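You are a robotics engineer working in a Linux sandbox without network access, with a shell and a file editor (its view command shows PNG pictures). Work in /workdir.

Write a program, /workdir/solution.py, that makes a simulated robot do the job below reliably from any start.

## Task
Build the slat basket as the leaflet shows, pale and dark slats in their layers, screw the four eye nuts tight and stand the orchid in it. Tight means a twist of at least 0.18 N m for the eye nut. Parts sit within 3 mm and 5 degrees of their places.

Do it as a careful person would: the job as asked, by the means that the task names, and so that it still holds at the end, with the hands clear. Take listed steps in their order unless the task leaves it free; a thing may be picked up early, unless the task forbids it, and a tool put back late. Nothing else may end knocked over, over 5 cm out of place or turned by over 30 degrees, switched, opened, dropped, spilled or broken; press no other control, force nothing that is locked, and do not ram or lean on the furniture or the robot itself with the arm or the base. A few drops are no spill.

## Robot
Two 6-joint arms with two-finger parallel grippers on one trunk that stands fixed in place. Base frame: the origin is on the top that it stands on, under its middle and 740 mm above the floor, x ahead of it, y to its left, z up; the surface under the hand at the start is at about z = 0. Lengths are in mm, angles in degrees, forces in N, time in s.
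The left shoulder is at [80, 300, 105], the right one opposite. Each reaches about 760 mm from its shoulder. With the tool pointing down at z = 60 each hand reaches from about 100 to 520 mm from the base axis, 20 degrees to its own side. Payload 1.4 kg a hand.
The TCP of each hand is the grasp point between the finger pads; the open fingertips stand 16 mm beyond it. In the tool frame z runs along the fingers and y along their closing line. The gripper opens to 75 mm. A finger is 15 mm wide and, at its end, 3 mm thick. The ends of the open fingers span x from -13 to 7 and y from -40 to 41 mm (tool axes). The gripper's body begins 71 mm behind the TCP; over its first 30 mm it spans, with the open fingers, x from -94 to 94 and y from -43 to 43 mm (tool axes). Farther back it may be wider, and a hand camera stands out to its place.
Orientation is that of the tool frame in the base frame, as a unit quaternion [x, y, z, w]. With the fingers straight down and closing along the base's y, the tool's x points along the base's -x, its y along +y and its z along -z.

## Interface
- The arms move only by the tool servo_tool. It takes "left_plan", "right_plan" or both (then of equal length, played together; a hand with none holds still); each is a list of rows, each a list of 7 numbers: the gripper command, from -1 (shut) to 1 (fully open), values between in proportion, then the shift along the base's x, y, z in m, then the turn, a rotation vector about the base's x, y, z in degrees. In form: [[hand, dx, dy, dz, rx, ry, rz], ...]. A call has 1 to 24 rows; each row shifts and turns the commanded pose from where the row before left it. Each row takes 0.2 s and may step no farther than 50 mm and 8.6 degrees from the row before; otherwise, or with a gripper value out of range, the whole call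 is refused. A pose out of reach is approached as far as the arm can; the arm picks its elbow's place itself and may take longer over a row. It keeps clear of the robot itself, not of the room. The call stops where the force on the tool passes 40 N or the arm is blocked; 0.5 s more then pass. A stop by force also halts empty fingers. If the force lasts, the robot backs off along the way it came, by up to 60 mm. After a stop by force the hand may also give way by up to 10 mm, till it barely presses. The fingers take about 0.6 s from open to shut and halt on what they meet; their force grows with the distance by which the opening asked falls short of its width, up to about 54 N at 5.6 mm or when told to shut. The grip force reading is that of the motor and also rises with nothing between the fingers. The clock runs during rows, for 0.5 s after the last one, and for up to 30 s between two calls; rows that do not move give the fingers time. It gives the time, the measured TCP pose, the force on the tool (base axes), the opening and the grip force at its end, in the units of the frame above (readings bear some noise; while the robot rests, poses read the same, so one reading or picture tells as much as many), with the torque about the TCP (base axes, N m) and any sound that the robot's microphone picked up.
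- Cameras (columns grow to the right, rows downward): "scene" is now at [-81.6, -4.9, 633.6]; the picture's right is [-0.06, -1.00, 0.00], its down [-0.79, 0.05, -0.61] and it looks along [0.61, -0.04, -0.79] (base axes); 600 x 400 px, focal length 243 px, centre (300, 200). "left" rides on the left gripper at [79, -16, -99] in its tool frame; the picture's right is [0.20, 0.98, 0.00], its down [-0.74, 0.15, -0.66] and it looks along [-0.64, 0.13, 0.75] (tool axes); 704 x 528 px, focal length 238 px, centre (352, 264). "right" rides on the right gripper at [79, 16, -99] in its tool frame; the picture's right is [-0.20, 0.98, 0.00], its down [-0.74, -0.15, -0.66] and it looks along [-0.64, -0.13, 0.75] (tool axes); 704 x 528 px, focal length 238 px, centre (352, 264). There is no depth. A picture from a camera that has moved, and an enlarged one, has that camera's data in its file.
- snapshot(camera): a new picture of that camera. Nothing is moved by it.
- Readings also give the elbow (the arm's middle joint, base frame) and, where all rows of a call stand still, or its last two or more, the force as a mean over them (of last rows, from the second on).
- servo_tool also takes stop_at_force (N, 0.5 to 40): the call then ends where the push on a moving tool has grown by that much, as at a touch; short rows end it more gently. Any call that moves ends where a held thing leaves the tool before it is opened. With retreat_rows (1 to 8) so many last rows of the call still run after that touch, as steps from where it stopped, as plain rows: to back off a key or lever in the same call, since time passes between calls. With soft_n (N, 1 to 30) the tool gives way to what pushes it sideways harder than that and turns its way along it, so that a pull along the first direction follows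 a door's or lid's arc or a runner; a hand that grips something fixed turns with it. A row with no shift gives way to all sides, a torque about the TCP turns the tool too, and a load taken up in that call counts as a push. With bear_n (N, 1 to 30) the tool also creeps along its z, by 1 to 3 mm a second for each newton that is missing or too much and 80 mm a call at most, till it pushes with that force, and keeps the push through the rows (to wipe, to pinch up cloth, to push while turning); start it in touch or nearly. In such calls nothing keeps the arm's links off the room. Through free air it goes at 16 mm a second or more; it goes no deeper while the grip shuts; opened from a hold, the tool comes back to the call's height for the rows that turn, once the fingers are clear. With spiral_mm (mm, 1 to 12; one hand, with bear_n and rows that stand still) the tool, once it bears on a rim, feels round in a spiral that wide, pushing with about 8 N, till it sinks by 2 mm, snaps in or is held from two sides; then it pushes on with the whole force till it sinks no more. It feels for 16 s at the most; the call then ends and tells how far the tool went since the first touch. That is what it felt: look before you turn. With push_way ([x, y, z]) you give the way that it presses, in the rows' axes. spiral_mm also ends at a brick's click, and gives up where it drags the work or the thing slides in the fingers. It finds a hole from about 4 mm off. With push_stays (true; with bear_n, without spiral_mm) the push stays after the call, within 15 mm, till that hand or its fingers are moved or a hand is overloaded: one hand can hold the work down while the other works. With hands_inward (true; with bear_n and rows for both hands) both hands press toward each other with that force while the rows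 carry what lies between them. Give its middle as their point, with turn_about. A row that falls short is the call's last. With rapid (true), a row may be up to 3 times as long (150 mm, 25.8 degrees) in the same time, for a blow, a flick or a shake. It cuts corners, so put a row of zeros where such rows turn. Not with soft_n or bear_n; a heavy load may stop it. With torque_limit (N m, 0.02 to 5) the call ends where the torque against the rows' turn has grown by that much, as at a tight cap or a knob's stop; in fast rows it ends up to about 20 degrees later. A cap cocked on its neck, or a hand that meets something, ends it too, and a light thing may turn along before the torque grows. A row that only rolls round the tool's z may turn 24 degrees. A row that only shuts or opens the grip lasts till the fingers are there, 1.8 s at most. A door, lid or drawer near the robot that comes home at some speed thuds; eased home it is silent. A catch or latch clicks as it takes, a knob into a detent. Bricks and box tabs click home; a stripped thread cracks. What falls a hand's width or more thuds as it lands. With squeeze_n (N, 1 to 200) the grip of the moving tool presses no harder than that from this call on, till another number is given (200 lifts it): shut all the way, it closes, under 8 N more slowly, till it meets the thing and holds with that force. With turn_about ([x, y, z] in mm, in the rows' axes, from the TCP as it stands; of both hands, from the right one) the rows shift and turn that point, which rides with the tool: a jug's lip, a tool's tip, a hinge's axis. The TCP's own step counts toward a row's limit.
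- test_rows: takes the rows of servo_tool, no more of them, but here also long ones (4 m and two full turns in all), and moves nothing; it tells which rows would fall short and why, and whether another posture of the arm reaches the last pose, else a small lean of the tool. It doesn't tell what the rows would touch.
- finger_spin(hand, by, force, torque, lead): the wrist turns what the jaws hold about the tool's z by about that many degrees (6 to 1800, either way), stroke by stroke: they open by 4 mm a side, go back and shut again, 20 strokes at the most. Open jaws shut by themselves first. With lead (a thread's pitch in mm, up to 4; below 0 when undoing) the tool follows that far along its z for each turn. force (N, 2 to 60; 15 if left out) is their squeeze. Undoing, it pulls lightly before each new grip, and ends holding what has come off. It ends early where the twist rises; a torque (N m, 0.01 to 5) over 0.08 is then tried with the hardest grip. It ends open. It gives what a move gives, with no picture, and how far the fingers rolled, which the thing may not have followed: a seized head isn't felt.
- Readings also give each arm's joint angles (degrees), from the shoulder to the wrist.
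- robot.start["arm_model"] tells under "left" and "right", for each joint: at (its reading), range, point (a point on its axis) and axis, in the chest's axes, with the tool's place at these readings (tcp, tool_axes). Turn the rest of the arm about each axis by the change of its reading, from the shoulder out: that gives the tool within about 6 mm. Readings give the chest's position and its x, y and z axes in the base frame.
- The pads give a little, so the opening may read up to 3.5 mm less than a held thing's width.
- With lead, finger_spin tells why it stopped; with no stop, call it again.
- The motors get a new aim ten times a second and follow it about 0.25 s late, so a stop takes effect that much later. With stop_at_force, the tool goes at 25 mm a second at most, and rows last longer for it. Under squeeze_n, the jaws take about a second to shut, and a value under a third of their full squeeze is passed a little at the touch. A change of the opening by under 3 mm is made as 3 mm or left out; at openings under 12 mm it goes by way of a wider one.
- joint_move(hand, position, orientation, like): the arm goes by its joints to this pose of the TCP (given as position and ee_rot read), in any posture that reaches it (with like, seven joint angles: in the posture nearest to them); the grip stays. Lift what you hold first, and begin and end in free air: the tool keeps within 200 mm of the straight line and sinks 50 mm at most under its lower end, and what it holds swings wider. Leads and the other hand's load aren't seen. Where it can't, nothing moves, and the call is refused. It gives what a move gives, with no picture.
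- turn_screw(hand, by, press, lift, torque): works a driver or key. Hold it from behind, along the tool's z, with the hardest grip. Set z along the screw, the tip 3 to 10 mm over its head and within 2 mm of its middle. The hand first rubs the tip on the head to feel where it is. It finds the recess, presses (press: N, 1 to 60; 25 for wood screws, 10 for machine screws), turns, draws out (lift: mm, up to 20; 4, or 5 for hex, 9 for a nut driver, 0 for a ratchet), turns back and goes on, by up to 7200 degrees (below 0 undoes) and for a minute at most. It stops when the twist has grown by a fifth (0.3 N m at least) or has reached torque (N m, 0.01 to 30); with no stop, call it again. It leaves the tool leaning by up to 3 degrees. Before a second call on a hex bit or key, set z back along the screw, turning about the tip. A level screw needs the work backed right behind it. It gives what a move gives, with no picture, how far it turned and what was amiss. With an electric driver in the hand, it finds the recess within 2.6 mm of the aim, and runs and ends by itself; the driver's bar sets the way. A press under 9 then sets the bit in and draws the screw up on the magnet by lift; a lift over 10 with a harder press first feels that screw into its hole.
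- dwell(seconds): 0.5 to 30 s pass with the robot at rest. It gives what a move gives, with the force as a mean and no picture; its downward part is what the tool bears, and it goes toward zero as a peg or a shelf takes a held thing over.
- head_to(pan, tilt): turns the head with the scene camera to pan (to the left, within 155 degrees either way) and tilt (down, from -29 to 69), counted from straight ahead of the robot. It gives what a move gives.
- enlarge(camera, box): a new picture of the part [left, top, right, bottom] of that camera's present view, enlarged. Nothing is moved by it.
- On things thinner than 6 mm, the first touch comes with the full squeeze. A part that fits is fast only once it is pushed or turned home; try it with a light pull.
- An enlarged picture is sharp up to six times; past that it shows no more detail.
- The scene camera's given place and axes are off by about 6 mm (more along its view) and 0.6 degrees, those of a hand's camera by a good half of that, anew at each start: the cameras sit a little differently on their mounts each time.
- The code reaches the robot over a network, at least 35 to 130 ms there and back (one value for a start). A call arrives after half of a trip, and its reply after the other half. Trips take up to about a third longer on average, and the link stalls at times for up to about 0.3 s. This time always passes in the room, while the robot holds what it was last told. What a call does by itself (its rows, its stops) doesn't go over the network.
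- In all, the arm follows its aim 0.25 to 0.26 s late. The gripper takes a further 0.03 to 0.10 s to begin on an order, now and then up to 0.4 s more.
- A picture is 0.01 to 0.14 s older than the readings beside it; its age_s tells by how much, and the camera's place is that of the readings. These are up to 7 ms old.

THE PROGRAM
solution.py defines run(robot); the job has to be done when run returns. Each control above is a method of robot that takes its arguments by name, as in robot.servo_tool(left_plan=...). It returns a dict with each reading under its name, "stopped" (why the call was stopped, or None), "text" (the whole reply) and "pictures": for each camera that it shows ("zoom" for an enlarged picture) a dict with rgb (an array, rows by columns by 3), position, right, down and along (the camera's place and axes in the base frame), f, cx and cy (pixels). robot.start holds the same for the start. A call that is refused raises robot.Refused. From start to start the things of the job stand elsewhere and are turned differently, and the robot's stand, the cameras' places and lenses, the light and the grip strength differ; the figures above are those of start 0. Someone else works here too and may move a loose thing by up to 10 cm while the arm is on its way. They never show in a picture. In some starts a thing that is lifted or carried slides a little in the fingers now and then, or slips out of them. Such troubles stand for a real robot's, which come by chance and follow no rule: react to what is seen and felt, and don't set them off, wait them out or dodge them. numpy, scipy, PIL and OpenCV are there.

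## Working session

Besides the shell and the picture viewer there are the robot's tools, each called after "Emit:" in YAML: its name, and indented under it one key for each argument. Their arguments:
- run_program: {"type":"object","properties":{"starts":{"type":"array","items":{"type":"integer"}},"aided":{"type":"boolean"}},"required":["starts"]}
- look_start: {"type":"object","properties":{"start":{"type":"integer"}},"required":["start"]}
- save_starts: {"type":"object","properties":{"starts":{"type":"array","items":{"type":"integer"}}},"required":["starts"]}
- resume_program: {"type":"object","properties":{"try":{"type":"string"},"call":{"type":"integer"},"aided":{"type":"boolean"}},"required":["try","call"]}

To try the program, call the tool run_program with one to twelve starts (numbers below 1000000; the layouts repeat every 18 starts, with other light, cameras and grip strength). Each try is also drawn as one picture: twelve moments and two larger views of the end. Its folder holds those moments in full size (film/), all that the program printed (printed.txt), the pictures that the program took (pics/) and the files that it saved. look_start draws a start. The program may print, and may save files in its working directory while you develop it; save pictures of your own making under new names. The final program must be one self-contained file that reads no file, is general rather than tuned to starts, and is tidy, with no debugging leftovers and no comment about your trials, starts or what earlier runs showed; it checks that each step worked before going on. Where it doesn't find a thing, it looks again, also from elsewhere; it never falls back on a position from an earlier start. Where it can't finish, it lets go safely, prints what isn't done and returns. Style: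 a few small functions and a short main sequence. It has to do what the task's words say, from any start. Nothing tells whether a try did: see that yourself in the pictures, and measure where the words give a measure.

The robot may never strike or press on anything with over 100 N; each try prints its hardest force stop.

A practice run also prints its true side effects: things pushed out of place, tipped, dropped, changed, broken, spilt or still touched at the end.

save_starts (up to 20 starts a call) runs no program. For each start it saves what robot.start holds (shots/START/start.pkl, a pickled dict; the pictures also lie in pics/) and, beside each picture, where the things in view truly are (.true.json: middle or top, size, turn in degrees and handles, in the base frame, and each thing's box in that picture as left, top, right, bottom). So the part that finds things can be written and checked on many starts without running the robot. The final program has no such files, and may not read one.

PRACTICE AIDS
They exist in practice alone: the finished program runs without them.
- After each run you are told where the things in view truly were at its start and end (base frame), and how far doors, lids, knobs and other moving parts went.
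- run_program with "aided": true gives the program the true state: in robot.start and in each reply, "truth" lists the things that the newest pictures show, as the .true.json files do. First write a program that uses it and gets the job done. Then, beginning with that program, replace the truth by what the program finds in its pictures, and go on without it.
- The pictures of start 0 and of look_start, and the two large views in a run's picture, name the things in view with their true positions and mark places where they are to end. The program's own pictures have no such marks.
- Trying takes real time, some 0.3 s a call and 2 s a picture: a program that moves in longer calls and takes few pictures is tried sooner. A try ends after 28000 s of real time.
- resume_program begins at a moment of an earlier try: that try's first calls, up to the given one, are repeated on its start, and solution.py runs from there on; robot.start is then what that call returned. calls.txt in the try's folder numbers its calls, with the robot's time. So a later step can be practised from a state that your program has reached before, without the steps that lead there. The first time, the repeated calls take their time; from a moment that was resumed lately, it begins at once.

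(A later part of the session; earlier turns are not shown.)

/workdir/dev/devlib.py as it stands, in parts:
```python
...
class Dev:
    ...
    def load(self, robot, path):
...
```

```bash
cd /workdir; cat runs/043_start2000/printed.txt | tail -30; echo; tail -40 runs/043_start2000/say.txt | cut -c1-200; ls runs/043_start2000/pics | tail -5; ls runs/043_start2000/pics | grep zoom | tail
```

```text
Trouble: the right arm was stopped: stopped in row 12 (right hand): the held thing left the tool; the commanded pose is now the measured one
Trouble: the right arm was stopped: stopped in row 4 (right hand): the held thing left the tool; the commanded pose is now the measured one
Trouble: the right arm was stopped: its way is out of reach
Trouble: no eye nut was found
Trouble: the right arm was stopped: its way is out of reach
Trouble: the orchid's pot does not show in the basket
Trouble: the orchid's pot does not show in the basket
Trouble: the right arm was stopped: its way is out of reach
Trouble: the orchid's pot does not show in the basket
Trouble: the orchid's pot does not show in the basket
Trouble: the orchid's pot does not show in the basket
Trouble: the orchid's pot does not show in the basket
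Trouble: the orchid's pot does not show in the basket
Gave up, as the orchid's pot does not show in the basket. Not done: centre the orchid

    raise Mishap("the orchid's pot does not show in the basket")
<run_path>.Mishap: the orchid's pot does not show in the basket

[1716 3642s 3513r] saved trouble 1716
[1776 3720s 3588r]  head 0.27 0.0 [ 0.  0. -0.]
[1776 3720s 3588r] TROUBLE the orchid's pot does not show in the basket Traceback (most recent call last):
  File "solution.py", line 2271, in attempt
    return step(site, *args) if len(site.built) == done else None
           ~~~~^^^^^^^^^^^^^
  File "solution.py", line 2198, in centre_orchid
    stands = sight_orchid(site, look_from_head(site, apply(site.jig, JIG_HULL)), place)
  File "solution.py", line 2176, in sight_orchid
    raise Mishap("the orchid's pot does not show in the basket")
<run_path>.Mishap: the orchid's pot does not show in the basket

[1776 3720s 3588r] saved trouble 1776
[1834 3797s 3647r]  head 0.27 0.0 [ 0.  0. -0.]
[1834 3797s 3647r] TROUBLE the orchid's pot does not show in the basket Traceback (most recent call last):
  File "solution.py", line 2271, in attempt
    return step(site, *args) if len(site.built) == done else None
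           ~~~~^^^^^^^^^^^^^
  File "solution.py", line 2198, in centre_orchid
    stands = sight_orchid(site, look_from_head(site, apply(site.jig, JIG_HULL)), place)
  File "solution.py", line 2176, in sight_orchid
    raise Mishap("the orchid's pot does not show in the basket")
<run_path>.Mishap: the orchid's pot does not show in the basket

[1834 3797s 3647r] saved trouble 1834
[1894 3875s 3704r]  head 0.27 0.0 [ 0.  0. -0.]
[1894 3875s 3704r] TROUBLE the orchid's pot does not show in the basket Traceback (most recent call last):
  File "solution.py", line 2271, in attempt
    return step(site, *args) if len(site.built) == done else None
           ~~~~^^^^^^^^^^^^^
  File "solution.py", line 2198, in centre_orchid
    stands = sight_orchid(site, look_from_head(site, apply(site.jig, JIG_HULL)), place)
  File "solution.py", line 2176, in sight_orchid
    raise Mishap("the orchid's pot does not show in the basket")
<run_path>.Mishap: the orchid's pot does not show in the basket

[1894 3875s 3704r] saved trouble 1894
885_right.png
893_right.json
893_right.png
897_zoom.json
897_zoom.png
842_zoom.json
842_zoom.png
850_zoom.json
850_zoom.png
881_zoom.json
881_zoom.png
884_zoom.json
884_zoom.png
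897_zoom.json
897_zoom.png
```

View /workdir/runs/043_start2000/film.png

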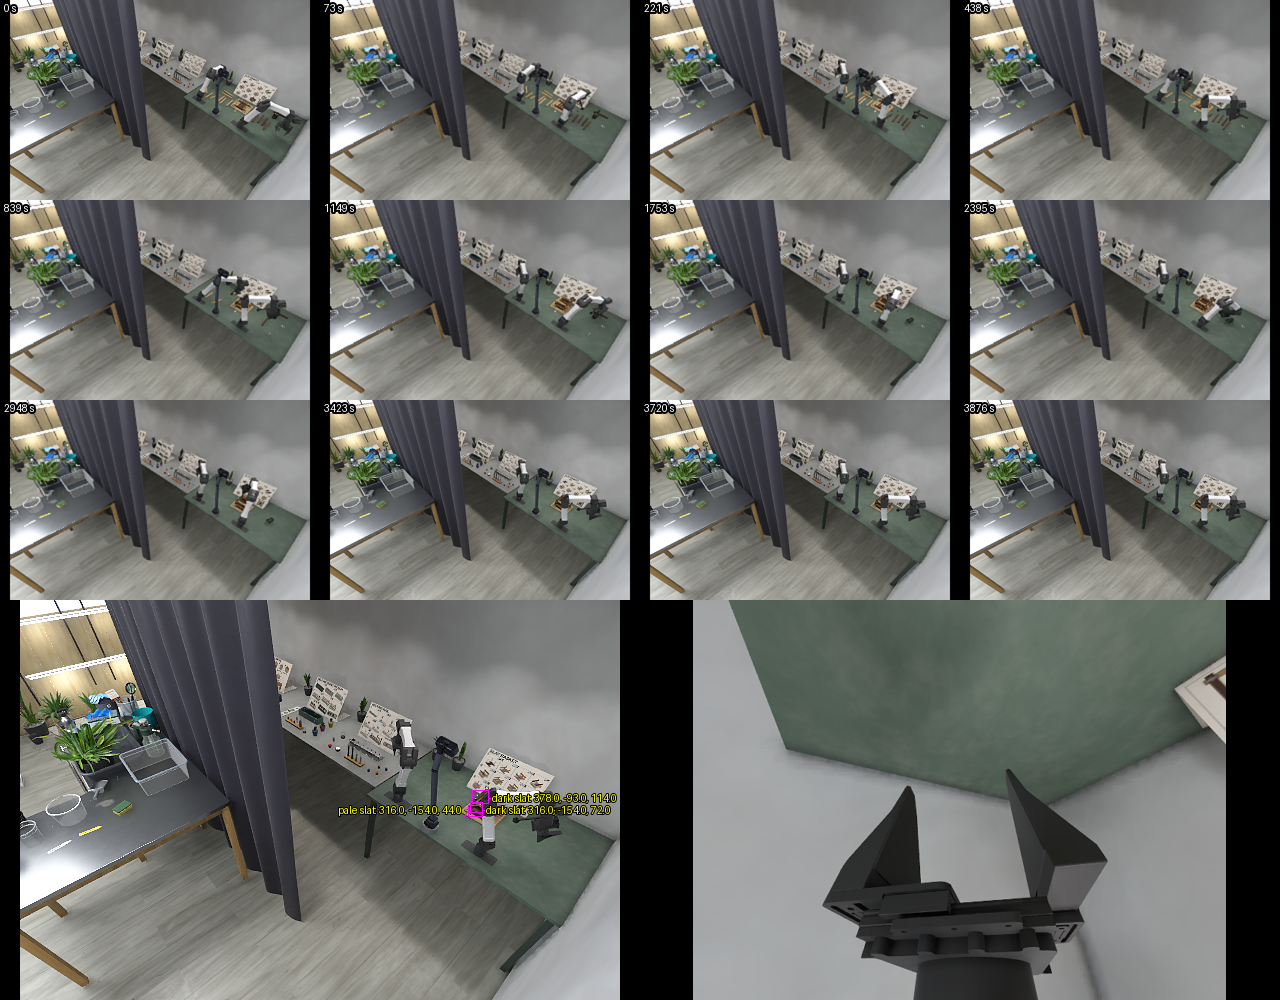

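```bash
cd /workdir; cat > /tmp/h.py <<'E'
import glob,cv2,numpy as np,json,re,sys
out=[]
for r in sorted(glob.glob('/workdir/runs/043_start*')):
    fs=sorted(glob.glob(r+'/pics/*_zoom.png'), key=lambda f:int(re.findall(r'(\d+)_zoom',f)[0]))
    hs=[]
    for f in fs:
        j=json.load(open(f[:-4]+'.json'))
        pos=j.get('position') 
        if pos and pos[2]>550 and pos[0]<0: hs.append(f)
    print(r[-4:],[re.findall(r'(\d+)_zoom',f)[0] for f in hs][-10:])
    im=cv2.imread(hs[-1]); im=cv2.resize(im,(450,300)); cv2.putText(im,r[-4:],(5,20),0,.7,(0,0,255),2); out.append(im)
while len(out)%3: out.append(np.zeros_like(out[0]))
cv2.imwrite('/tmp/h.png',np.vstack([np.hstack(out[i:i+3]) for i in range(0,len(out),3)]))
E
python3 /tmp/h.py
```

```text
1008 ['1209', '1226']
2000 ['1625', '1627', '1734', '1794', '1854', '1912', '1972']
2002 []Traceback (most recent call last):
  File "/tmp/h.py", line 11, in <module>
    im=cv2.imread(hs[-1]); im=cv2.resize(im,(450,300)); cv2.putText(im,r[-4:],(5,20),0,.7,(0,0,255),2); out.append(im)
                  ~~^^^^
IndexError: list index out of range
```

View /tmp/h.png

```text
The path /tmp/h.png does not exist. Please provide a valid path.
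```

```bash
cd /workdir; sed -i 's/pos\[2\]>550 and pos\[0\]<0/pos[2]>450 and pos[0]<50 and abs(pos[1])<100/' /tmp/h.py; python3 /tmp/h.py; cat runs/043_start2002/pics/000_scene.json | head -c 600
```

```text
1008 ['1209', '1226']
2000 []
{"position": [-867.2, 2867.2, 525.7], "right": [-1.0, 0.0017, 0.0], "down": [0.0003, 0.1603, -0.9871], "along": [-0.0017, -0.9871, -0.1603], "f": 475.7, "cx": 300.0, "cy": 200.0, "age_s": 0.077}Traceback (most recent call last):
  File "/tmp/h.py", line 11, in <module>
    im=cv2.imread(hs[-1]); im=cv2.resize(im,(450,300)); cv2.putText(im,r[-4:],(5,20),0,.7,(0,0,255),2); out.append(im)
                  ~~^^^^
IndexError: list index out of range
```

View /tmp/h.png

```text
The path /tmp/h.png does not exist. Please provide a valid path.
```

```bash
cd /workdir; for r in runs/043_start* runs/040_start*; do echo -n "$r "; python3 -c "
import json,sys
j=json.load(open('$r/pics/000_scene.json')); print(j['position'], j['along'], j['f'])"; done; grep -n "scene" dev/src/*.py | cut -c1-170
```

```text
runs/043_start1008 [-84.0, -15.4, 632.4] [0.5891, -0.119, -0.7993] 296.3
runs/043_start2000 [-1409.2, -583.4, 1524.1] [0.48, 0.5486, -0.6846] 322.5
runs/043_start2002 [-867.2, 2867.2, 525.7] [-0.0017, -0.9871, -0.1603] 475.7
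runs/043_start2003 [-85.8, -12.2, 629.6] [0.5631, -0.0924, -0.8212] 292.7
runs/043_start2005 [-1769.1, -326.0, 1005.4] [0.6604, 0.6142, -0.432] 311.4
runs/043_start2009 [-1460.9, -417.6, 1504.5] [0.5, 0.5148, -0.6964] 311.2
runs/043_start2010 [-89.7, -9.2, 624.8] [0.512, -0.067, -0.8564] 258.5
runs/043_start2011 [-89.3, -15.8, 626.4] [0.5225, -0.1168, -0.8446] 272.7
runs/043_start2013 [-86.2, -17.2, 630.2] [0.563, -0.1308, -0.8161] 295.0
runs/043_start2014 [-80.4, -13.2, 636.6] [0.6339, -0.1055, -0.7662] 279.1
runs/043_start2015 [-86.7, -12.9, 628.7] [0.5523, -0.097, -0.828] 237.0
runs/040_start1008 [-84.0, -15.4, 632.4] [0.5891, -0.119, -0.7993] 296.3
runs/040_start1009 [-87.4, -11.1, 627.6] [0.5426, -0.0827, -0.8359] 270.8
runs/040_start1011 [-1560.1, -589.6, 1413.5] [0.5585, 0.5277, -0.64] 300.9
runs/040_start1012 [-93.3, -20.3, 623.6] [0.4801, -0.1459, -0.865] 248.6
runs/040_start1013 [-87.0, -15.3, 628.8] [0.5505, -0.1149, -0.8269] 223.9
runs/040_start1014 [-85.6, -7.1, 629.0] [0.5618, -0.0541, -0.8255] 256.7
runs/040_start1017 [-89.6, -18.7, 626.9] [0.5222, -0.1387, -0.8415] 263.6
runs/040_start1018 [-85.9, -14.2, 629.9] [0.5636, -0.1082, -0.8189] 262.4
runs/040_start1020 [-84.5, -0.4, 629.9] [0.5748, -0.0028, -0.8183] 243.1
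runs/040_start1021 [-722.6, 2541.5, 523.6] [0.3568, -0.9243, -0.1351] 549.5
runs/040_start1022 [-86.0, -5.0, 628.3] [0.5551, -0.0374, -0.831] 238.9
runs/040_start1025 [-898.1, 2895.2, 850.8] [0.0298, -0.9365, -0.3495] 483.8
dev/src/85_orchid.py:39:    whole = site.robot.snapshot(camera="scene")["pictures"]["scene"]
dev/src/85_orchid.py:41:    picture = site.robot.enlarge(camera="scene", box=box)["pictures"]["zoom"]
```

View /workdir/runs/043_start2002/pics/000_scene.png

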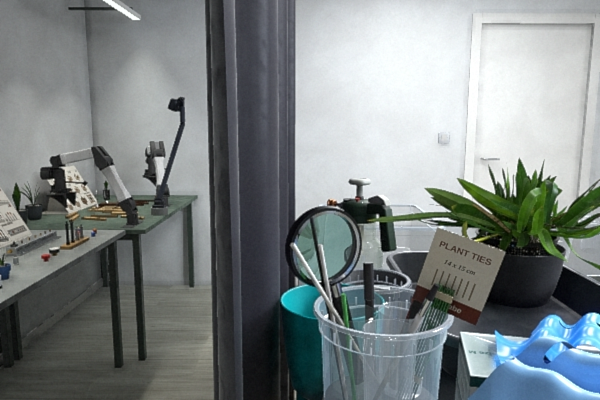

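```bash
cd /workdir/dev/src; wc -l *; cat 50_site.py 60_survey.py
```

```text
   212 10_geometry.py
   258 20_vision.py
   343 30_things.py
   294 40_arm.py
   260 50_site.py
   127 60_survey.py
   411 70_handling.py
    86 80_basket.py
   133 82_nuts.py
    78 85_orchid.py
   108 90_main.py
  2310 total


# ---------------------------------------------------------------- the bench and what is on it

CELL, MAP_CORNER, MAP_SIZE = 4.0, np.array([-160.0, -1000.0]), (270, 500)
MAP = np.dstack([*np.meshgrid(*(c + CELL * np.arange(n) for c, n in zip(MAP_CORNER, MAP_SIZE)), indexing="ij"),
                 np.zeros(MAP_SIZE)])
WALL_WAYS = circle(1, 0, 120)[np.r_[-37:-22, -7:8], :2]  # the walls stand behind the bench and to its right
LEAFLET_LEAN, GUARD = 0.4, 35.0  # the robot keeps its arms this much farther apart than they are wide
TRUNK = [(shift(z=30), np.array([0, 0, 30.0]), 55.0),
         (pose(ry(-13.8 * DEG), (-65, 0, 335)), np.array([0, 0, 273.0]), 55.0)]


def solid(T, box, radius=0.0):
    """An obstacle: a box in the frame T, with its corners rounded."""
    return T @ shift(*box[:3]), np.maximum(np.array(box[3:6]) - radius, 0), radius


def distances(solids, spheres):
    """The distance from each of the solids to the nearest of these balls."""
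    frames, halves, radii = (np.array(column) for column in zip(*solids))
    out = np.abs((spheres[:, :3] - frames[:, None, :3, 3]) @ frames[:, :3, :3]) - halves[:, None]
    return (np.linalg.norm(np.maximum(out, 0), axis=-1) + np.minimum(out.max(-1), 0) - spheres[:, 3]).min(1) - radii


def wide_parts(mask, width):
    """The mask without what is narrower than so many cells."""
    disc = cv2.getStructuringElement(cv2.MORPH_ELLIPSE, (width, width))
    return cv2.morphologyEx(mask.astype(np.uint8), cv2.MORPH_OPEN, disc)


def large_parts(mask, least, width):
    """Those of the wide parts that cover more than this area (mm^2)."""
    _, labels, stats, _ = cv2.connectedComponentsWithStats(wide_parts(mask, width))
    return (labels > 0) & (stats[labels, cv2.CC_STAT_AREA] * CELL ** 2 > least)


def signed_distance(mask):
    outside, inside = (cv2.distanceTransform(m.astype(np.uint8), cv2.DIST_L2, 5) for m in (~mask, mask))
    return CELL * (np.minimum(outside, 250) - inside - 0.5)


class Site:
    """The arms, the jig with what is built in it, the loose things and the fixed obstacles."""

    def __init__(self, robot):
        self.robot, self.arms = robot, [Arm(robot, hand) for hand in SIDE]
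        self.calibration = Calibration(self.arms)
        self.things, self.built, self.move = [], [], None
        self.shunned = []  # the arms and postures with which the present step has gone wrong
        self.seen, self.bare = np.zeros((2, *MAP_SIZE))
        self.bench, self.room = np.zeros(MAP_SIZE, bool), np.full((2, *MAP_SIZE), 999.0, np.float32)
        self.feet = np.any([(np.abs(MAP - foot)[..., :2] < [85, 130]).all(-1) for foot in FOOT.values()], 0)
        self.walls = np.full(len(WALL_WAYS), 9999.0)
        self.dice = np.random.default_rng(0)

    @property
    def jig(self):
        return self.calibration.jig

    @property
    def builder(self):
        """The arm that is nearer to the jig."""
        return min(self.arms, key=lambda arm: np.linalg.norm(arm.foot - self.jig[:3, 3]))

    def other(self, arm):
        return self.arms[arm is self.arms[0]]

    def shun(self, arm, *ways):
        self.shunned += [(arm, arm.ik(way.end)) for way in ways]

    def unused(self, name):
        return STOCK[name] - sum(kind.name == name for kind, _ in self.built)

    def is_sought(self, kind):
        stands = any(thing.kind is ORCHID and thing.score >= WELL_SEEN for thing in self.things)
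        return self.unused(kind.name) and not (kind is FALLEN_ORCHID and stands)

    def sightings(self, view, kinds, centre, radius):
        """The loose things in a view. The jig's wood is hidden only after the nuts, which show well against it."""
        found = []
        for metal, solids in ((True, self.jig_metal()), (False, self.jig_solids())):
            for T, half, rounding in solids:
                view.hide(apply(T, corners(np.r_[0, 0, 0, half + rounding])), 2)
            for kind in kinds:
                if (kind.tone == GREY) == metal and self.is_sought(kind):
                    found += sightings(view, kind, centre, radius)
        return [thing for thing in found if np.abs(inv(self.jig) @ thing.pose)[:2, 3].max() > JIG_BOXES[0, 3] - 5]

    def list_things(self, found):
        """Keep of each sort as many as there should be, the best seen."""
        found = merged([t for t in found if (self.walls - WALL_WAYS @ t.pose[:2, 3]).min() > 0])
        self.things = [t for name in STOCK for t in [t for t in found if t.kind.name == name][:self.unused(name)]]

    def jig_boxes(self):
        """The jig, the basket's base and the slats laid so far, in the jig's frame."""
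        laid = [np.r_[T[:3, 3], np.abs(T[:3, :3]) @ SLAT[3:], kind.tone]
                for kind, T in self.built if kind.tone in SLATS]
        return np.vstack([JIG_BOXES, *laid])

    def jig_edges(self, view, X):
        return outline(view, X, self.jig_boxes(), THREADS)

    def basket_edges(self, view, X):
        return outline(view, X, self.jig_boxes(), THREADS, first=BASE_BOXES_FROM)

    def jig_metal(self):
        rods = [solid(self.jig, [x, y, z / 2, 3, 3, z / 2], 3) for x, y, z in RODS]
        nuts = [solid(self.jig @ T, box, 3) for kind, T in self.built if kind is UPRIGHT_NUT for box in NUT_PARTS]
        return rods + nuts

    def jig_solids(self):
        orchid = [solid(self.jig @ T, kind.box) for kind, T in self.built if kind is ORCHID]
        return [solid(self.jig, box) for box in self.jig_boxes()] + self.jig_metal() + orchid

    def arm_balls(self, arm, q=None):
        places, _, T = arm.chain(arm.joints() if q is None else q)
        hand = balls(apply(T, [[-35, 0, -90], [-20, 0, -25], [60, 0, -100], [-44, 0, -150]]), 68)
        return np.r_[link_balls(places), hand, balls([arm.foot - [0, 0, 55]], 75)]

    def obstacles(self, arm, but=None, parked=False):
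        """All that an arm has to keep clear of, with the other arm as it stands or as it will be parked."""
        other, out = self.other(arm), [*TRUNK, solid(shift(*arm.foot), [-20, 0, -95, 0, 0, 0], 55)]
        others_balls = self.arm_balls(other, other.parked if parked else None)
        out += [(shift(*ball[:3]), np.zeros(3), ball[3] + GUARD) for ball in others_balls]
        out += [solid(t.pose, t.kind.box, 30 * (t.kind.name == ORCHID.name)) for t in self.things if t is not but]
        return out + (self.jig_solids() if self.jig is not None else [])

    def on_bench(self, P):
        return pixels(np.uint8(self.bench), (P[:, :2] - MAP_CORNER)[None, :, ::-1] / CELL).all()

    def room_at(self, P):
        """The distance from points to the walls, the leaflet, which leans back, and plants, which spread upward."""
        leaflet, plants = (pixels(room, (P[:, :2] - P[:, 2:] * [lean, 0] - MAP_CORNER)[None, :, ::-1] / CELL)[0]
                           for room, lean in zip(self.room, (LEAFLET_LEAN, 0)))
        leaves = np.interp(P[:, 2], (70, 200, 330, 430), (0, 100, 100, 0))
        return np.min([(self.walls - P[:, :2] @ WALL_WAYS.T).min(1), leaflet, plants - leaves], 0)

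    def gaps(self, arm, q, opening, solids, load=None):
        """How far the arm at q, with a load (kind, pose in hand), is from the room, from itself and from each solid."""
        places, _, T = arm.chain(q)
        hand, links = hand_balls(arm.hand, opening), link_balls(places)[3:]
        own = np.r_[np.c_[apply(T, hand[:, :3]), hand[:, 3]], links]
        over_table = 3 + 4 * (own[:, 2] - own[:, 3]).min()
        if load:
            own = np.r_[own, balls(apply(T @ load[1], load[0].skin), 0)]
        middle, to_solids = apply(T, [-20, 0, -50]), distances(solids, links)
        near = [k for k, (frame, half, radius) in enumerate(solids)
                if np.linalg.norm(frame[:3, 3] - middle) < 190 + np.linalg.norm(half) + radius]
        if near:
            to_solids[near] = distances([solids[k] for k in near], own)
        return np.r_[over_table, (self.room_at(own[:, :3]) - own[:, 3]).min(), arm.own_gap(q), to_solids]

    def clearance(self, arm, q, opening, solids):
        return self.gaps(arm, q, opening, solids).min()

    def hide_robot(self, view, arm):
        for ball in self.arm_balls(self.other(arm)):
            if apply(inv(view.pose), ball[:3])[2] > 70:
                view.hide(corners(np.r_[ball[:3], np.full(3, 0.8 * ball[3])]))
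        for each in self.arms:
            view.hide(corners(np.r_[each.foot[:2], 0, 55, 118, 4]))

    def chart(self, lens, bare):
        """Note where a picture shows the bench bare, and with that how far off the walls are at the least."""
        uv = lens.spots(MAP)
        shown = lens.shows(uv) & (np.linalg.norm(MAP - lens.pose[:3, 3], axis=-1) < 2.8 * lens.pose[2, 3])
        self.seen += shown
        self.bare += shown & (pixels(bare, uv) > 0)
        self.bench = large_parts(self.bare > 0.3 * self.seen, 9000, 5)
        self.walls = (MAP[self.bench | self.feet][:, :2] @ WALL_WAYS.T).max(0)

    def chart_tall_things(self):
        """What hides the bench from nearly all sides is tall.

        The largest such patch is the leaflet's, but for slim wedges at its ends that only lie behind it."""
        hull = cv2.convexHull(np.argwhere(self.bench)[:, ::-1].astype(np.int32))
        self.bench = (cv2.fillConvexPoly(np.zeros(MAP_SIZE, np.uint8), hull, 1) > 0) & ~self.feet
        tall = large_parts(self.bench & (MAP[..., 0] > 150) & (self.bare < 0.3 * self.seen), 900, 7)
        shadow = large_parts(tall, 30000, 1)
        depths = shadow.sum(0)
        deep = depths > 0.85 * np.median(np.append(depths[depths > 0], 0))
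        leaflet = shadow & deep | large_parts(shadow & ~deep, 900, 11)
        self.room = np.array([signed_distance(leaflet), signed_distance(tall & ~shadow)])


# ---------------------------------------------------------------- getting about

def posture(arm, azimuth, lift, tilt):
    """Joint angles that hold the hand as high as it goes with this lean of the upper arm and tilt of the tool."""
    return DEG * np.array([-SIDE[arm.hand] * azimuth, lift, 99 - tilt - lift, 81, 90, 0])


def azimuth_of(arm, point):
    return np.arctan2(*(point - arm.foot)[1::-1]) / DEG


def check_route(site, arm, stations, solids, ends):
    """Close waypoints along the stations and their clearances, or None where the way gets too tight."""
    legs = [np.linspace(a, b, int(np.abs((b - a) * [450, 450, 450, 280, 220, 130]).max() / 14) + 2)[1:]
            for a, b in zip(stations, stations[1:])]
    waypoints = np.concatenate(legs)
    least = np.zeros(len(waypoints))
    for k in site.dice.permutation(len(waypoints)):
        gaps, T = site.gaps(arm, waypoints[k], arm.value("width"), solids, arm.held), arm.fk(waypoints[k])
        needed = np.min([granted - 1.5 + 0.12 * apart(T, end) for granted, end in ends], 0)
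        if (gaps < np.minimum(needed, 22)).any():
            return None
        least[k] = gaps.min()
    return waypoints, least


def detours(site, arm, start, goal):
    """Lists of stations from start to goal, roughly the shortest first."""
    def raised(q, share, tilt=22):
        return q + share * np.r_[0, (posture(arm, 0, -10, tilt) - q)[1:4], 0, 0]

    yield [start, goal]
    for a, b in sorted(grid(*2 * [(0, 0.15, 0.3, 0.6, 1)]).tolist(), key=sum)[1:]:
        yield [start, raised(start, a), raised(goal, b), goal]
    for tilt in np.linspace(22, 50, 150):
        a, b = (raised(q, site.dice.uniform(0, 0.4)) + site.dice.normal(0, 7 * DEG, 6) for q in (start, goal))
        if min(arm.leeway(a), arm.leeway(b)) > 1:
            yield [start, a, raised(a, 0.8, tilt), raised(b, 0.8, tilt), b, goal]


def route_steps(clearances):
    """The pace along a route: the slower the nearer things are, and easing off at the end, lest the arm swing."""
    gaps, count = np.pad(clearances, 3, "edge"), len(clearances)
    return np.clip([min(0.6 * gaps[k:k + 7].min(), 8 * (count - k)) for k in range(count)], 6, 36)


def travel(site, arm, goal):
    """Take the arm to these joint angles, clear of everything.

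    Near the way's ends it may be as close to things as it is there."""
    arm.start_afresh()
    start, solids, ends = arm.joints(), site.obstacles(arm), []
    for q in (start, goal):
        gaps = site.gaps(arm, q, arm.value("width"), solids, arm.held)
        ends.append((np.minimum(gaps, max(gaps.min(), 5)), arm.fk(q)))
    for stations in detours(site, arm, start, goal):
        route = check_route(site, arm, stations, solids, ends)
        if route:
            return arm.follow(route[0], route_steps(route[1]))
    raise Mishap(f"no clear way was found for the {arm.hand} arm")


def park(site, arm):
    if np.abs(arm.joints() - arm.parked).max() > 4 * DEG:
        travel(site, arm, arm.parked)


def choose_parking(site, arm):
    """Park the arm as far outward as there is room."""
    for azimuth in range(10, 51, 10):
        q = np.r_[-azimuth * DEG, PARKED[1:]]
        if site.clearance(arm, q, OPEN, TRUNK) < 40:
            break
        arm.parked = q


# ---------------------------------------------------------------- looking round

JIG_HULL = np.r_[corners(JIG_BOXES[0]), RODS]


def raise_hands(site):
    """Leave the start pose upward and back, before anything is known of the bench."""
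    for arm in site.arms:
        azimuth = azimuth_of(arm, arm.chain(arm.joints())[0][4])
        arm.straight(shift(z=20) @ arm.where())
        for goal in (posture(arm, azimuth, 10, 22), posture(arm, azimuth, -15, 20), PARKED):
            arm.follow(np.linspace(arm.joints(), goal, 8)[1:], 25)


def board_guesses(view):
    """Poses of the jig from the large wooden patches of a view, allowing for a camera that is some degrees off."""
    uv = view.spots(MAP)
    shown = view.shows(uv) & (np.linalg.norm(MAP - view.pose[:3, 3], axis=-1) < 2.8 * view.pose[2, 3])
    wood = cv2.blur((shown * (view.tone(PALE, uv) + view.tone(DARK, uv))).astype(np.float32), (5, 5)) > 0.6
    for contour in cv2.findContours(wide_parts(wood, 19), cv2.RETR_EXTERNAL, cv2.CHAIN_APPROX_SIMPLE)[0]:
        middle, size, angle = cv2.minAreaRect(MAP[contour[:, 0, 1], contour[:, 0, 0], :2].astype(np.float32))
        if 140 < min(size) and max(size) < 360:
            for quarter, turn, far in grid((0, 90), (-6, 0, 6), (0.9, 1, 1.1)):
                X = inv(view.pose) @ level(*middle, 0, ((angle + quarter + 90) % 180 - 90 + turn) * DEG)
                yield view.pose @ pose(X[:3, :3], far * X[:3, 3])


def find_jig(site, arm):
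    """Look round till the jig shows, and take the arm's first bearing from it."""
    for azimuth, lift, tilt in ((25, -5, 22), (50, 5, 26), (5, -5, 22), (35, 12, 32), (65, 5, 26), (25, -15, 14)):
        travel(site, arm, posture(arm, -SIDE[arm.hand] * azimuth, lift, tilt))
        view = arm.look()
        site.hide_robot(view, arm)
        guesses = [slide(view, guess, site.jig_edges, 14) for guess in board_guesses(view)]
        if not guesses:
            continue
        fit = best_fit(view, guesses, site.jig_edges, spread(20, 6), (8, 8, 5, 4, 2))
        say("find_jig", arm.hand, azimuth, fit.share, fit.count, fit.pose[:3, 3])  #DBG
        if fit.share > 0.5:
            if site.jig is not None and np.cos(heading(fit.pose) - heading(site.jig)) < 0:
                fit.pose = fit.pose @ level(0, 0, 0, np.pi)
            view = arm.look(apply(fit.pose, JIG_HULL))
            fit = Fit(view, fit.pose, site.jig_edges, spread(10, 4), (6, 4, 3, 2))
            if fit.share > 0.55:
                return site.calibration.add(arm, fit, rounds=5)
    raise Mishap(f"the {arm.hand} hand's camera did not find the jig")


def calibration_postures(site, arm, count):
    """Postures that differ widely, stay near the shoulder and well above the bench, and show the jig."""
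    solids, options = site.obstacles(arm), []
    marks = apply(site.jig, grid(*2 * [(-100, -50, 0, 50, 100)], [10]))
    for _ in range(1500):
        swing, r, z, yaw, tilt, lean = site.dice.uniform([-8, 200, 190, -80, 5, -25], [75, 370, 300, 80, 45, 25])
        T = level(*arm.foot[:2], 0, -SIDE[arm.hand] * swing * DEG) @ pose(pointing(yaw, tilt, lean), (r, 0, z))
        q = arm.ik(T)
        if len(options) < 90 and arm.leeway(q) > 3 and q[1] > -18 * DEG:
            lens = arm.lens(T, OPEN)
            if lens.shows(lens.spots(marks), 25).mean() > 0.7 and site.clearance(arm, q, OPEN, solids) > 45:
                options.append(q)
    chosen = [arm.joints()]
    for _ in range(count if options else 0):
        chosen.append(max(options, key=lambda q: min(np.linalg.norm((q - c) * [2.5, 2, 2, 2, 1.5, 1]) for c in chosen)))
    return chosen[1:]


def calibrate(site, arm):
    """Learn the arm's errors from views of the jig, and its camera's place from the fingertips."""
    box, tip_pictures, good = arm.zoom_box(pose(), fingertips(arm), 36), [], 0
    for q in calibration_postures(site, arm, 11):
        travel(site, arm, q)
        tip_pictures.append(arm.shoot(box))
        view = arm.look(apply(site.jig, JIG_HULL), 35 if good < 5 else 12)
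        guess = slide(view, site.jig, site.jig_edges, 40 if good < 5 else 16)
        fit = Fit(view, guess, site.jig_edges, spread(10, 4), (12, 10, 8, 5, 3, 2))
        say("  cal", arm.hand, round(fit.share, 2), fit.count, twist(inv(site.jig) @ fit.pose) / [1, 1, 1, DEG, DEG, DEG])  #DBG
        if fit.share > 0.55:
            site.calibration.add(arm, fit, rounds=3)
            good += 1
    if good < 4:
        raise Mishap(f"the {arm.hand} hand's camera saw too little of the jig")
    learn_fingertips(arm, tip_pictures)
    for _ in range(3):
        site.calibration.improve()


def sweep(site, arm, stagger):
    """Views of the bench from near and from high postures, swinging only as far as it is known to be clear."""
    h, w = arm.picture["rgb"].shape[:2]
    far_part = np.array([[0.24 * w, 0.06 * h], [0.76 * w, 0.58 * h]])
    outward = SIDE[arm.hand] * np.array([0, 25, 50, 75, 100, -25, -50, -72]) + stagger
    park(site, site.other(arm))
    for k, azimuth in enumerate(outward):
        for lift, tilt, part in ((-15, 13, None), (8, 30, far_part))[k % 2 * (k < 5):]:
            q = posture(arm, azimuth, lift, tilt)
            if k == 0 or site.clearance(arm, q, OPEN, site.obstacles(arm)) > 20:
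                travel(site, arm, q)
                view = arm.look(None if part is None else arm.lens(arm.where(), OPEN).ground(part, 0), 0)
                site.hide_robot(view, arm)
                yield view


def take_stock(site, views):
    """List the loose things that these views show, and chart the bench."""
    found, charts, kinds = [], [], KINDS if site.things else AS_SUPPLIED
    for view in views:
        found += site.sightings(view, kinds, view.pose[:2, 3], 700)
        site.things = [thing for thing in site.things if not thing.is_gone(view)]
        charts.append((view.lens(), np.uint8(cv2.blur(view.like[..., TABLE], (4, 4)) > 0.8)))
        site.chart(*charts[-1])
        DEV.keep("survey", [view])  #DBG
    site.list_things(found + site.things)
    site.seen[:] = site.bare[:] = 0
    for lens, bare in charts:
        for thing in site.things:
            lens.hide(apply(thing.pose, corners(thing.kind.box)), 8)
        site.chart(lens, bare)
    site.chart_tall_things()


def survey(site, stagger=0):
    """Look over the whole bench with both hands."""
    take_stock(site, (view for arm in site.arms for view in sweep(site, arm, stagger)))
    for arm in site.arms:
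        choose_parking(site, arm)
```

```bash
cd /workdir/dev/src; cat 80_basket.py 90_main.py
```

```text
# ---------------------------------------------------------------- the slats

LAYERS = (PALE, PALE, DARK, DARK, PALE, PALE, DARK)
SEARCH = np.r_[np.zeros((2, 2)), grid((2.2, -2.2), [0]), grid([0], (2, -2)), grid((2.2, -2.2), (2, -2)),
               circle(4.5, 0, 8)[:, :2]]  # where a slat is tried, one after the other, beside its sighted place


def slat_places():
    """The slats' kinds and poses in the jig's frame, from the bottom up."""
    for layer, tone in enumerate(LAYERS):
        middle = level(0, 0, FLOOR_TOP + PITCH_OF_LAYERS * (layer - 0.5), layer % 2 * np.pi / 2)
        for side in (-1, 1):
            yield SLATS[tone], middle @ shift(y=side * ROD_PLACE)


FINISHED = [*slat_places(), *((UPRIGHT_NUT, shift(*rod) @ level(0, 0, 17, a)) for rod in RODS for a in (0, np.pi / 2))]


def make_room(site):
    """Move out what the basket is going to wall in, as far as it can be gripped by now."""
    def stays_free(thing):
        return handy(site, thing, 3.5, built=FINISHED, things=[])

    for thing in [t for t in site.things if apart(t.pose, site.jig) < 280 and t.failures < 4 and not t.stays_free]:
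        thing.stays_free = stays_free(thing)
        if thing in site.things and not thing.stays_free:
            move = move_away(site, thing, stays_free, 7 + len(site.built))
            say("walled in", thing.kind.name, thing.pose[:2, 3], move and (move.arm.hand, move.cost, move.target.pose[:2, 3], move.grip.width))  #DBG
            if move:
                shift_aside(site, move)


def sight_basket(site, arm):
    """Where the basket stands for this arm in its present posture; it has some play in the jig."""
    view = arm.look()
    site.hide_robot(view, arm)
    if arm.held:
        view.hide(apply(arm.where() @ arm.held[1], arm.held[0].skin), 3)
    upright, leaning = (Fit(view, site.jig, site.jig_edges, spread(4, turns), (14, 10, 6, 4, 3, 2))
                        for turns in ([0.25, 0.25, 0.6], 1.5))
    jig = leaning if leaning.share > upright.share + 0.1 else upright
    basket = Fit(view, jig.pose, site.basket_edges, spread([1.5, 1.5, 0.3], [0.1, 0.1, 0.6]), (4, 3, 2))
    say(" sight", jig.share, jig.count, twist(inv(site.jig) @ jig.pose) / [1, 1, 1, DEG, DEG, DEG], basket.share, basket.count, twist(inv(jig.pose) @ basket.pose) / [1, 1, 1, DEG, DEG, DEG])  #DBG
    if max(jig.share, basket.share) < 0.2:
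        raise Mishap("the basket does not show in its place")
    return site.jig if jig.share < 0.5 else jig.pose if basket.share < 0.5 else basket.pose


def thread_slat(site, arm, place):
    """Bring the held slat's holes onto the rods. Gives the tool's pose for the slat in its place."""
    def tool(height):
        return sighted @ shift(z=height + SLAT[5] - place[2, 3]) @ inv(seat)

    seat, sighted = arm.held[1], sight_basket(site, arm) @ place
    arm.arrive(tool(ROD_TOP + 6), 2.0, apply(seat, HOLES), 2)
    for aside in SEARCH:
        seat, sighted = arm.held[1], sight_basket(site, arm) @ place @ shift(*aside)
        arm.arrive(tool(ROD_TOP + 5), 1.0, apply(seat, HOLES), 5)
        arm.straight(tool(ROD_TOP - 14), 1.5)
        lag = arm.where()[2, 3] - tool(ROD_TOP - 14)[2, 3]
        say(" probe", aside, lag, arm.value("contact_force"), (apply(arm.where() @ seat, HOLES) - apply(tool(ROD_TOP - 14) @ seat, HOLES)).ravel())  #DBG
        measure_held(arm)
        if lag < 5 and turned(seat, arm.held[1]) < 4 * DEG:
            return tool(place[2, 3] - SLAT[5])
        arm.straight(tool(ROD_TOP + 9), 4.0)
        measure_held(arm)
    raise Mishap("a slat would not go onto the rods")


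def lay_slat(site, kind, place):
    make_room(site)
    spot = Spot(kind, site.jig @ place, rise=ROD_TOP + SLAT[5] + 16 - place[2, 3], slant=0, drop=30)
    move = fetch(site, kind, [spot])
    arm, way = move.arm, move.give
    drop = way.end[2, 3] - (spot.pose @ way.turn @ move.grip.tool)[2, 3]
    carry(site, move)
    seated = shift(z=drop) @ thread_slat(site, arm, place @ way.turn)
    if seated[2, 3] < arm.where()[2, 3]:
        arm.straight(seated, 5.0, stop_at_force=20)
    say(" down", drop, arm.where()[:3, 3] - seated[:3, 3], arm.value("contact_force"))  #DBG
    if arm.where()[2, 3] > seated[2, 3] + 9:
        raise Mishap("a slat stuck on its way down the rods")
    site.built.append((kind, place))
    let_go(arm, move.grip.opening, shift(z=way.top[2, 3] - seated[2, 3]) @ seated)


# ---------------------------------------------------------------- the job

TROUBLES = (Mishap, ValueError, cv2.error)  # the last two come of a picture that shows nothing to go by


def get_bearings(site):
    for arm in site.arms:
        park(site, site.other(arm))
        find_jig(site, arm)
        calibrate(site, arm)
    survey(site)


def back_off(site, arm):
    """Go straight up till the hand and its load are above the rods, or away from the bench as after a pick."""
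    T = arm.where()
    lowest = apply(T @ arm.held[1], corners(arm.held[0].box))[:, 2].min() if arm.held else T[2, 3] - TIP
    if site.jig is not None and np.abs(inv(site.jig) @ T)[:2, 3].max() < 115:
        goal = shift(z=max(ROD_TOP + 45 - lowest, 0)) @ T
    elif site.move and site.move.arm is arm and lowest < (ORCHID_HEIGHT if site.move.source.kind is ORCHID else 40):
        goal = site.move.source.above(T)
    else:
        return
    arm.play(arm.paced(arm.line_to(goal), 5.0))


def free_hand(site, arm):
    """Back off, and put back what the hand still holds, or look for what it has lost."""
    lost = None
    if arm.has_lost_load():
        kind, T, arm.held = arm.held[0], arm.where() @ arm.held[1], None
        lost = Thing(kind, level(*T[:2, 3], 0, heading(T @ inv(kind.rest))) @ kind.rest, 0.0)
        site.things.append(lost)
    if not arm.held and arm.opening == 0:
        arm.set_jaws(max(site.move.grip.opening, arm.value("width") + 14))
    back_off(site, arm)
    if arm.held:
        put_down(site, site.move, site.move.source, site.move.take)
    elif lost:
        refresh(site, arm.look(), lost.pose[:2, 3])


def free_hands(site):
    for arm in sorted(site.arms, key=lambda arm: not arm.held):
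        free_hand(site, arm)


def recover(site, tried):
    """Free the hands, note the move that gave trouble, and look over the bench where something is missing."""
    free_hands(site)
    if site.move:
        site.shun(site.move.arm, site.move.take, site.move.give)
        for thing in site.things:
            thing.failures += apart(thing.pose, site.move.source.pose) < 25
    missing = sum(thing.score >= WELL_SEEN for thing in site.things) < sum(map(site.unused, STOCK))
    if site.bench.any() and (tried > 1 or missing):
        survey(site, site.dice.uniform(-10, 10))


def attempt(site, step, *args):
    """Do a step, and where it goes wrong, set things right and do it again."""
    done, site.shunned = len(site.built), []
    for tried in range(8):
        try:
            if tried:
                recover(site, tried)
            return step(site, *args) if len(site.built) == done else None
        except (*TROUBLES, site.robot.Refused) as mishap:
            trouble = mishap
            print(f"Trouble: {trouble}")
            say("TROUBLE", trouble, traceback.format_exc()); DEV.save(site, "trouble")  #DBG
    raise Mishap(trouble)


def job():
    return [("raise the hands", raise_hands),
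            ("look over the bench", get_bearings),
            *((f"lay slat {k + 1}", lay_slat, *slat) for k, slat in enumerate(slat_places())),
            *((f"screw on eye nut {k + 1}", fit_nut, rod) for k, rod in enumerate(RODS)),
            ("stand the orchid in the basket", stand_orchid),
            ("centre the orchid", centre_orchid)]


def stand_clear(site):
    free_hands(site)
    for arm in site.arms:
        park(site, arm)


def work(site, steps):
    try:
        while steps:
            attempt(site, *steps[0][1:])
            say("DONE", steps[0][0]); DEV.save(site, str(21 - len(steps)))  #DBG
            steps.pop(0)
    except Mishap as mishap:
        print(f"Gave up, as {mishap}. Not done: " + "; ".join(step[0] for step in steps))
    try:
        stand_clear(site)
    except (*TROUBLES, site.robot.Refused) as mishap:
        print(f"The arms are not parked, as {mishap}")


def run(robot):
    robot = DEV.wrap(robot)  #DBG
    work(Site(robot), job())
```

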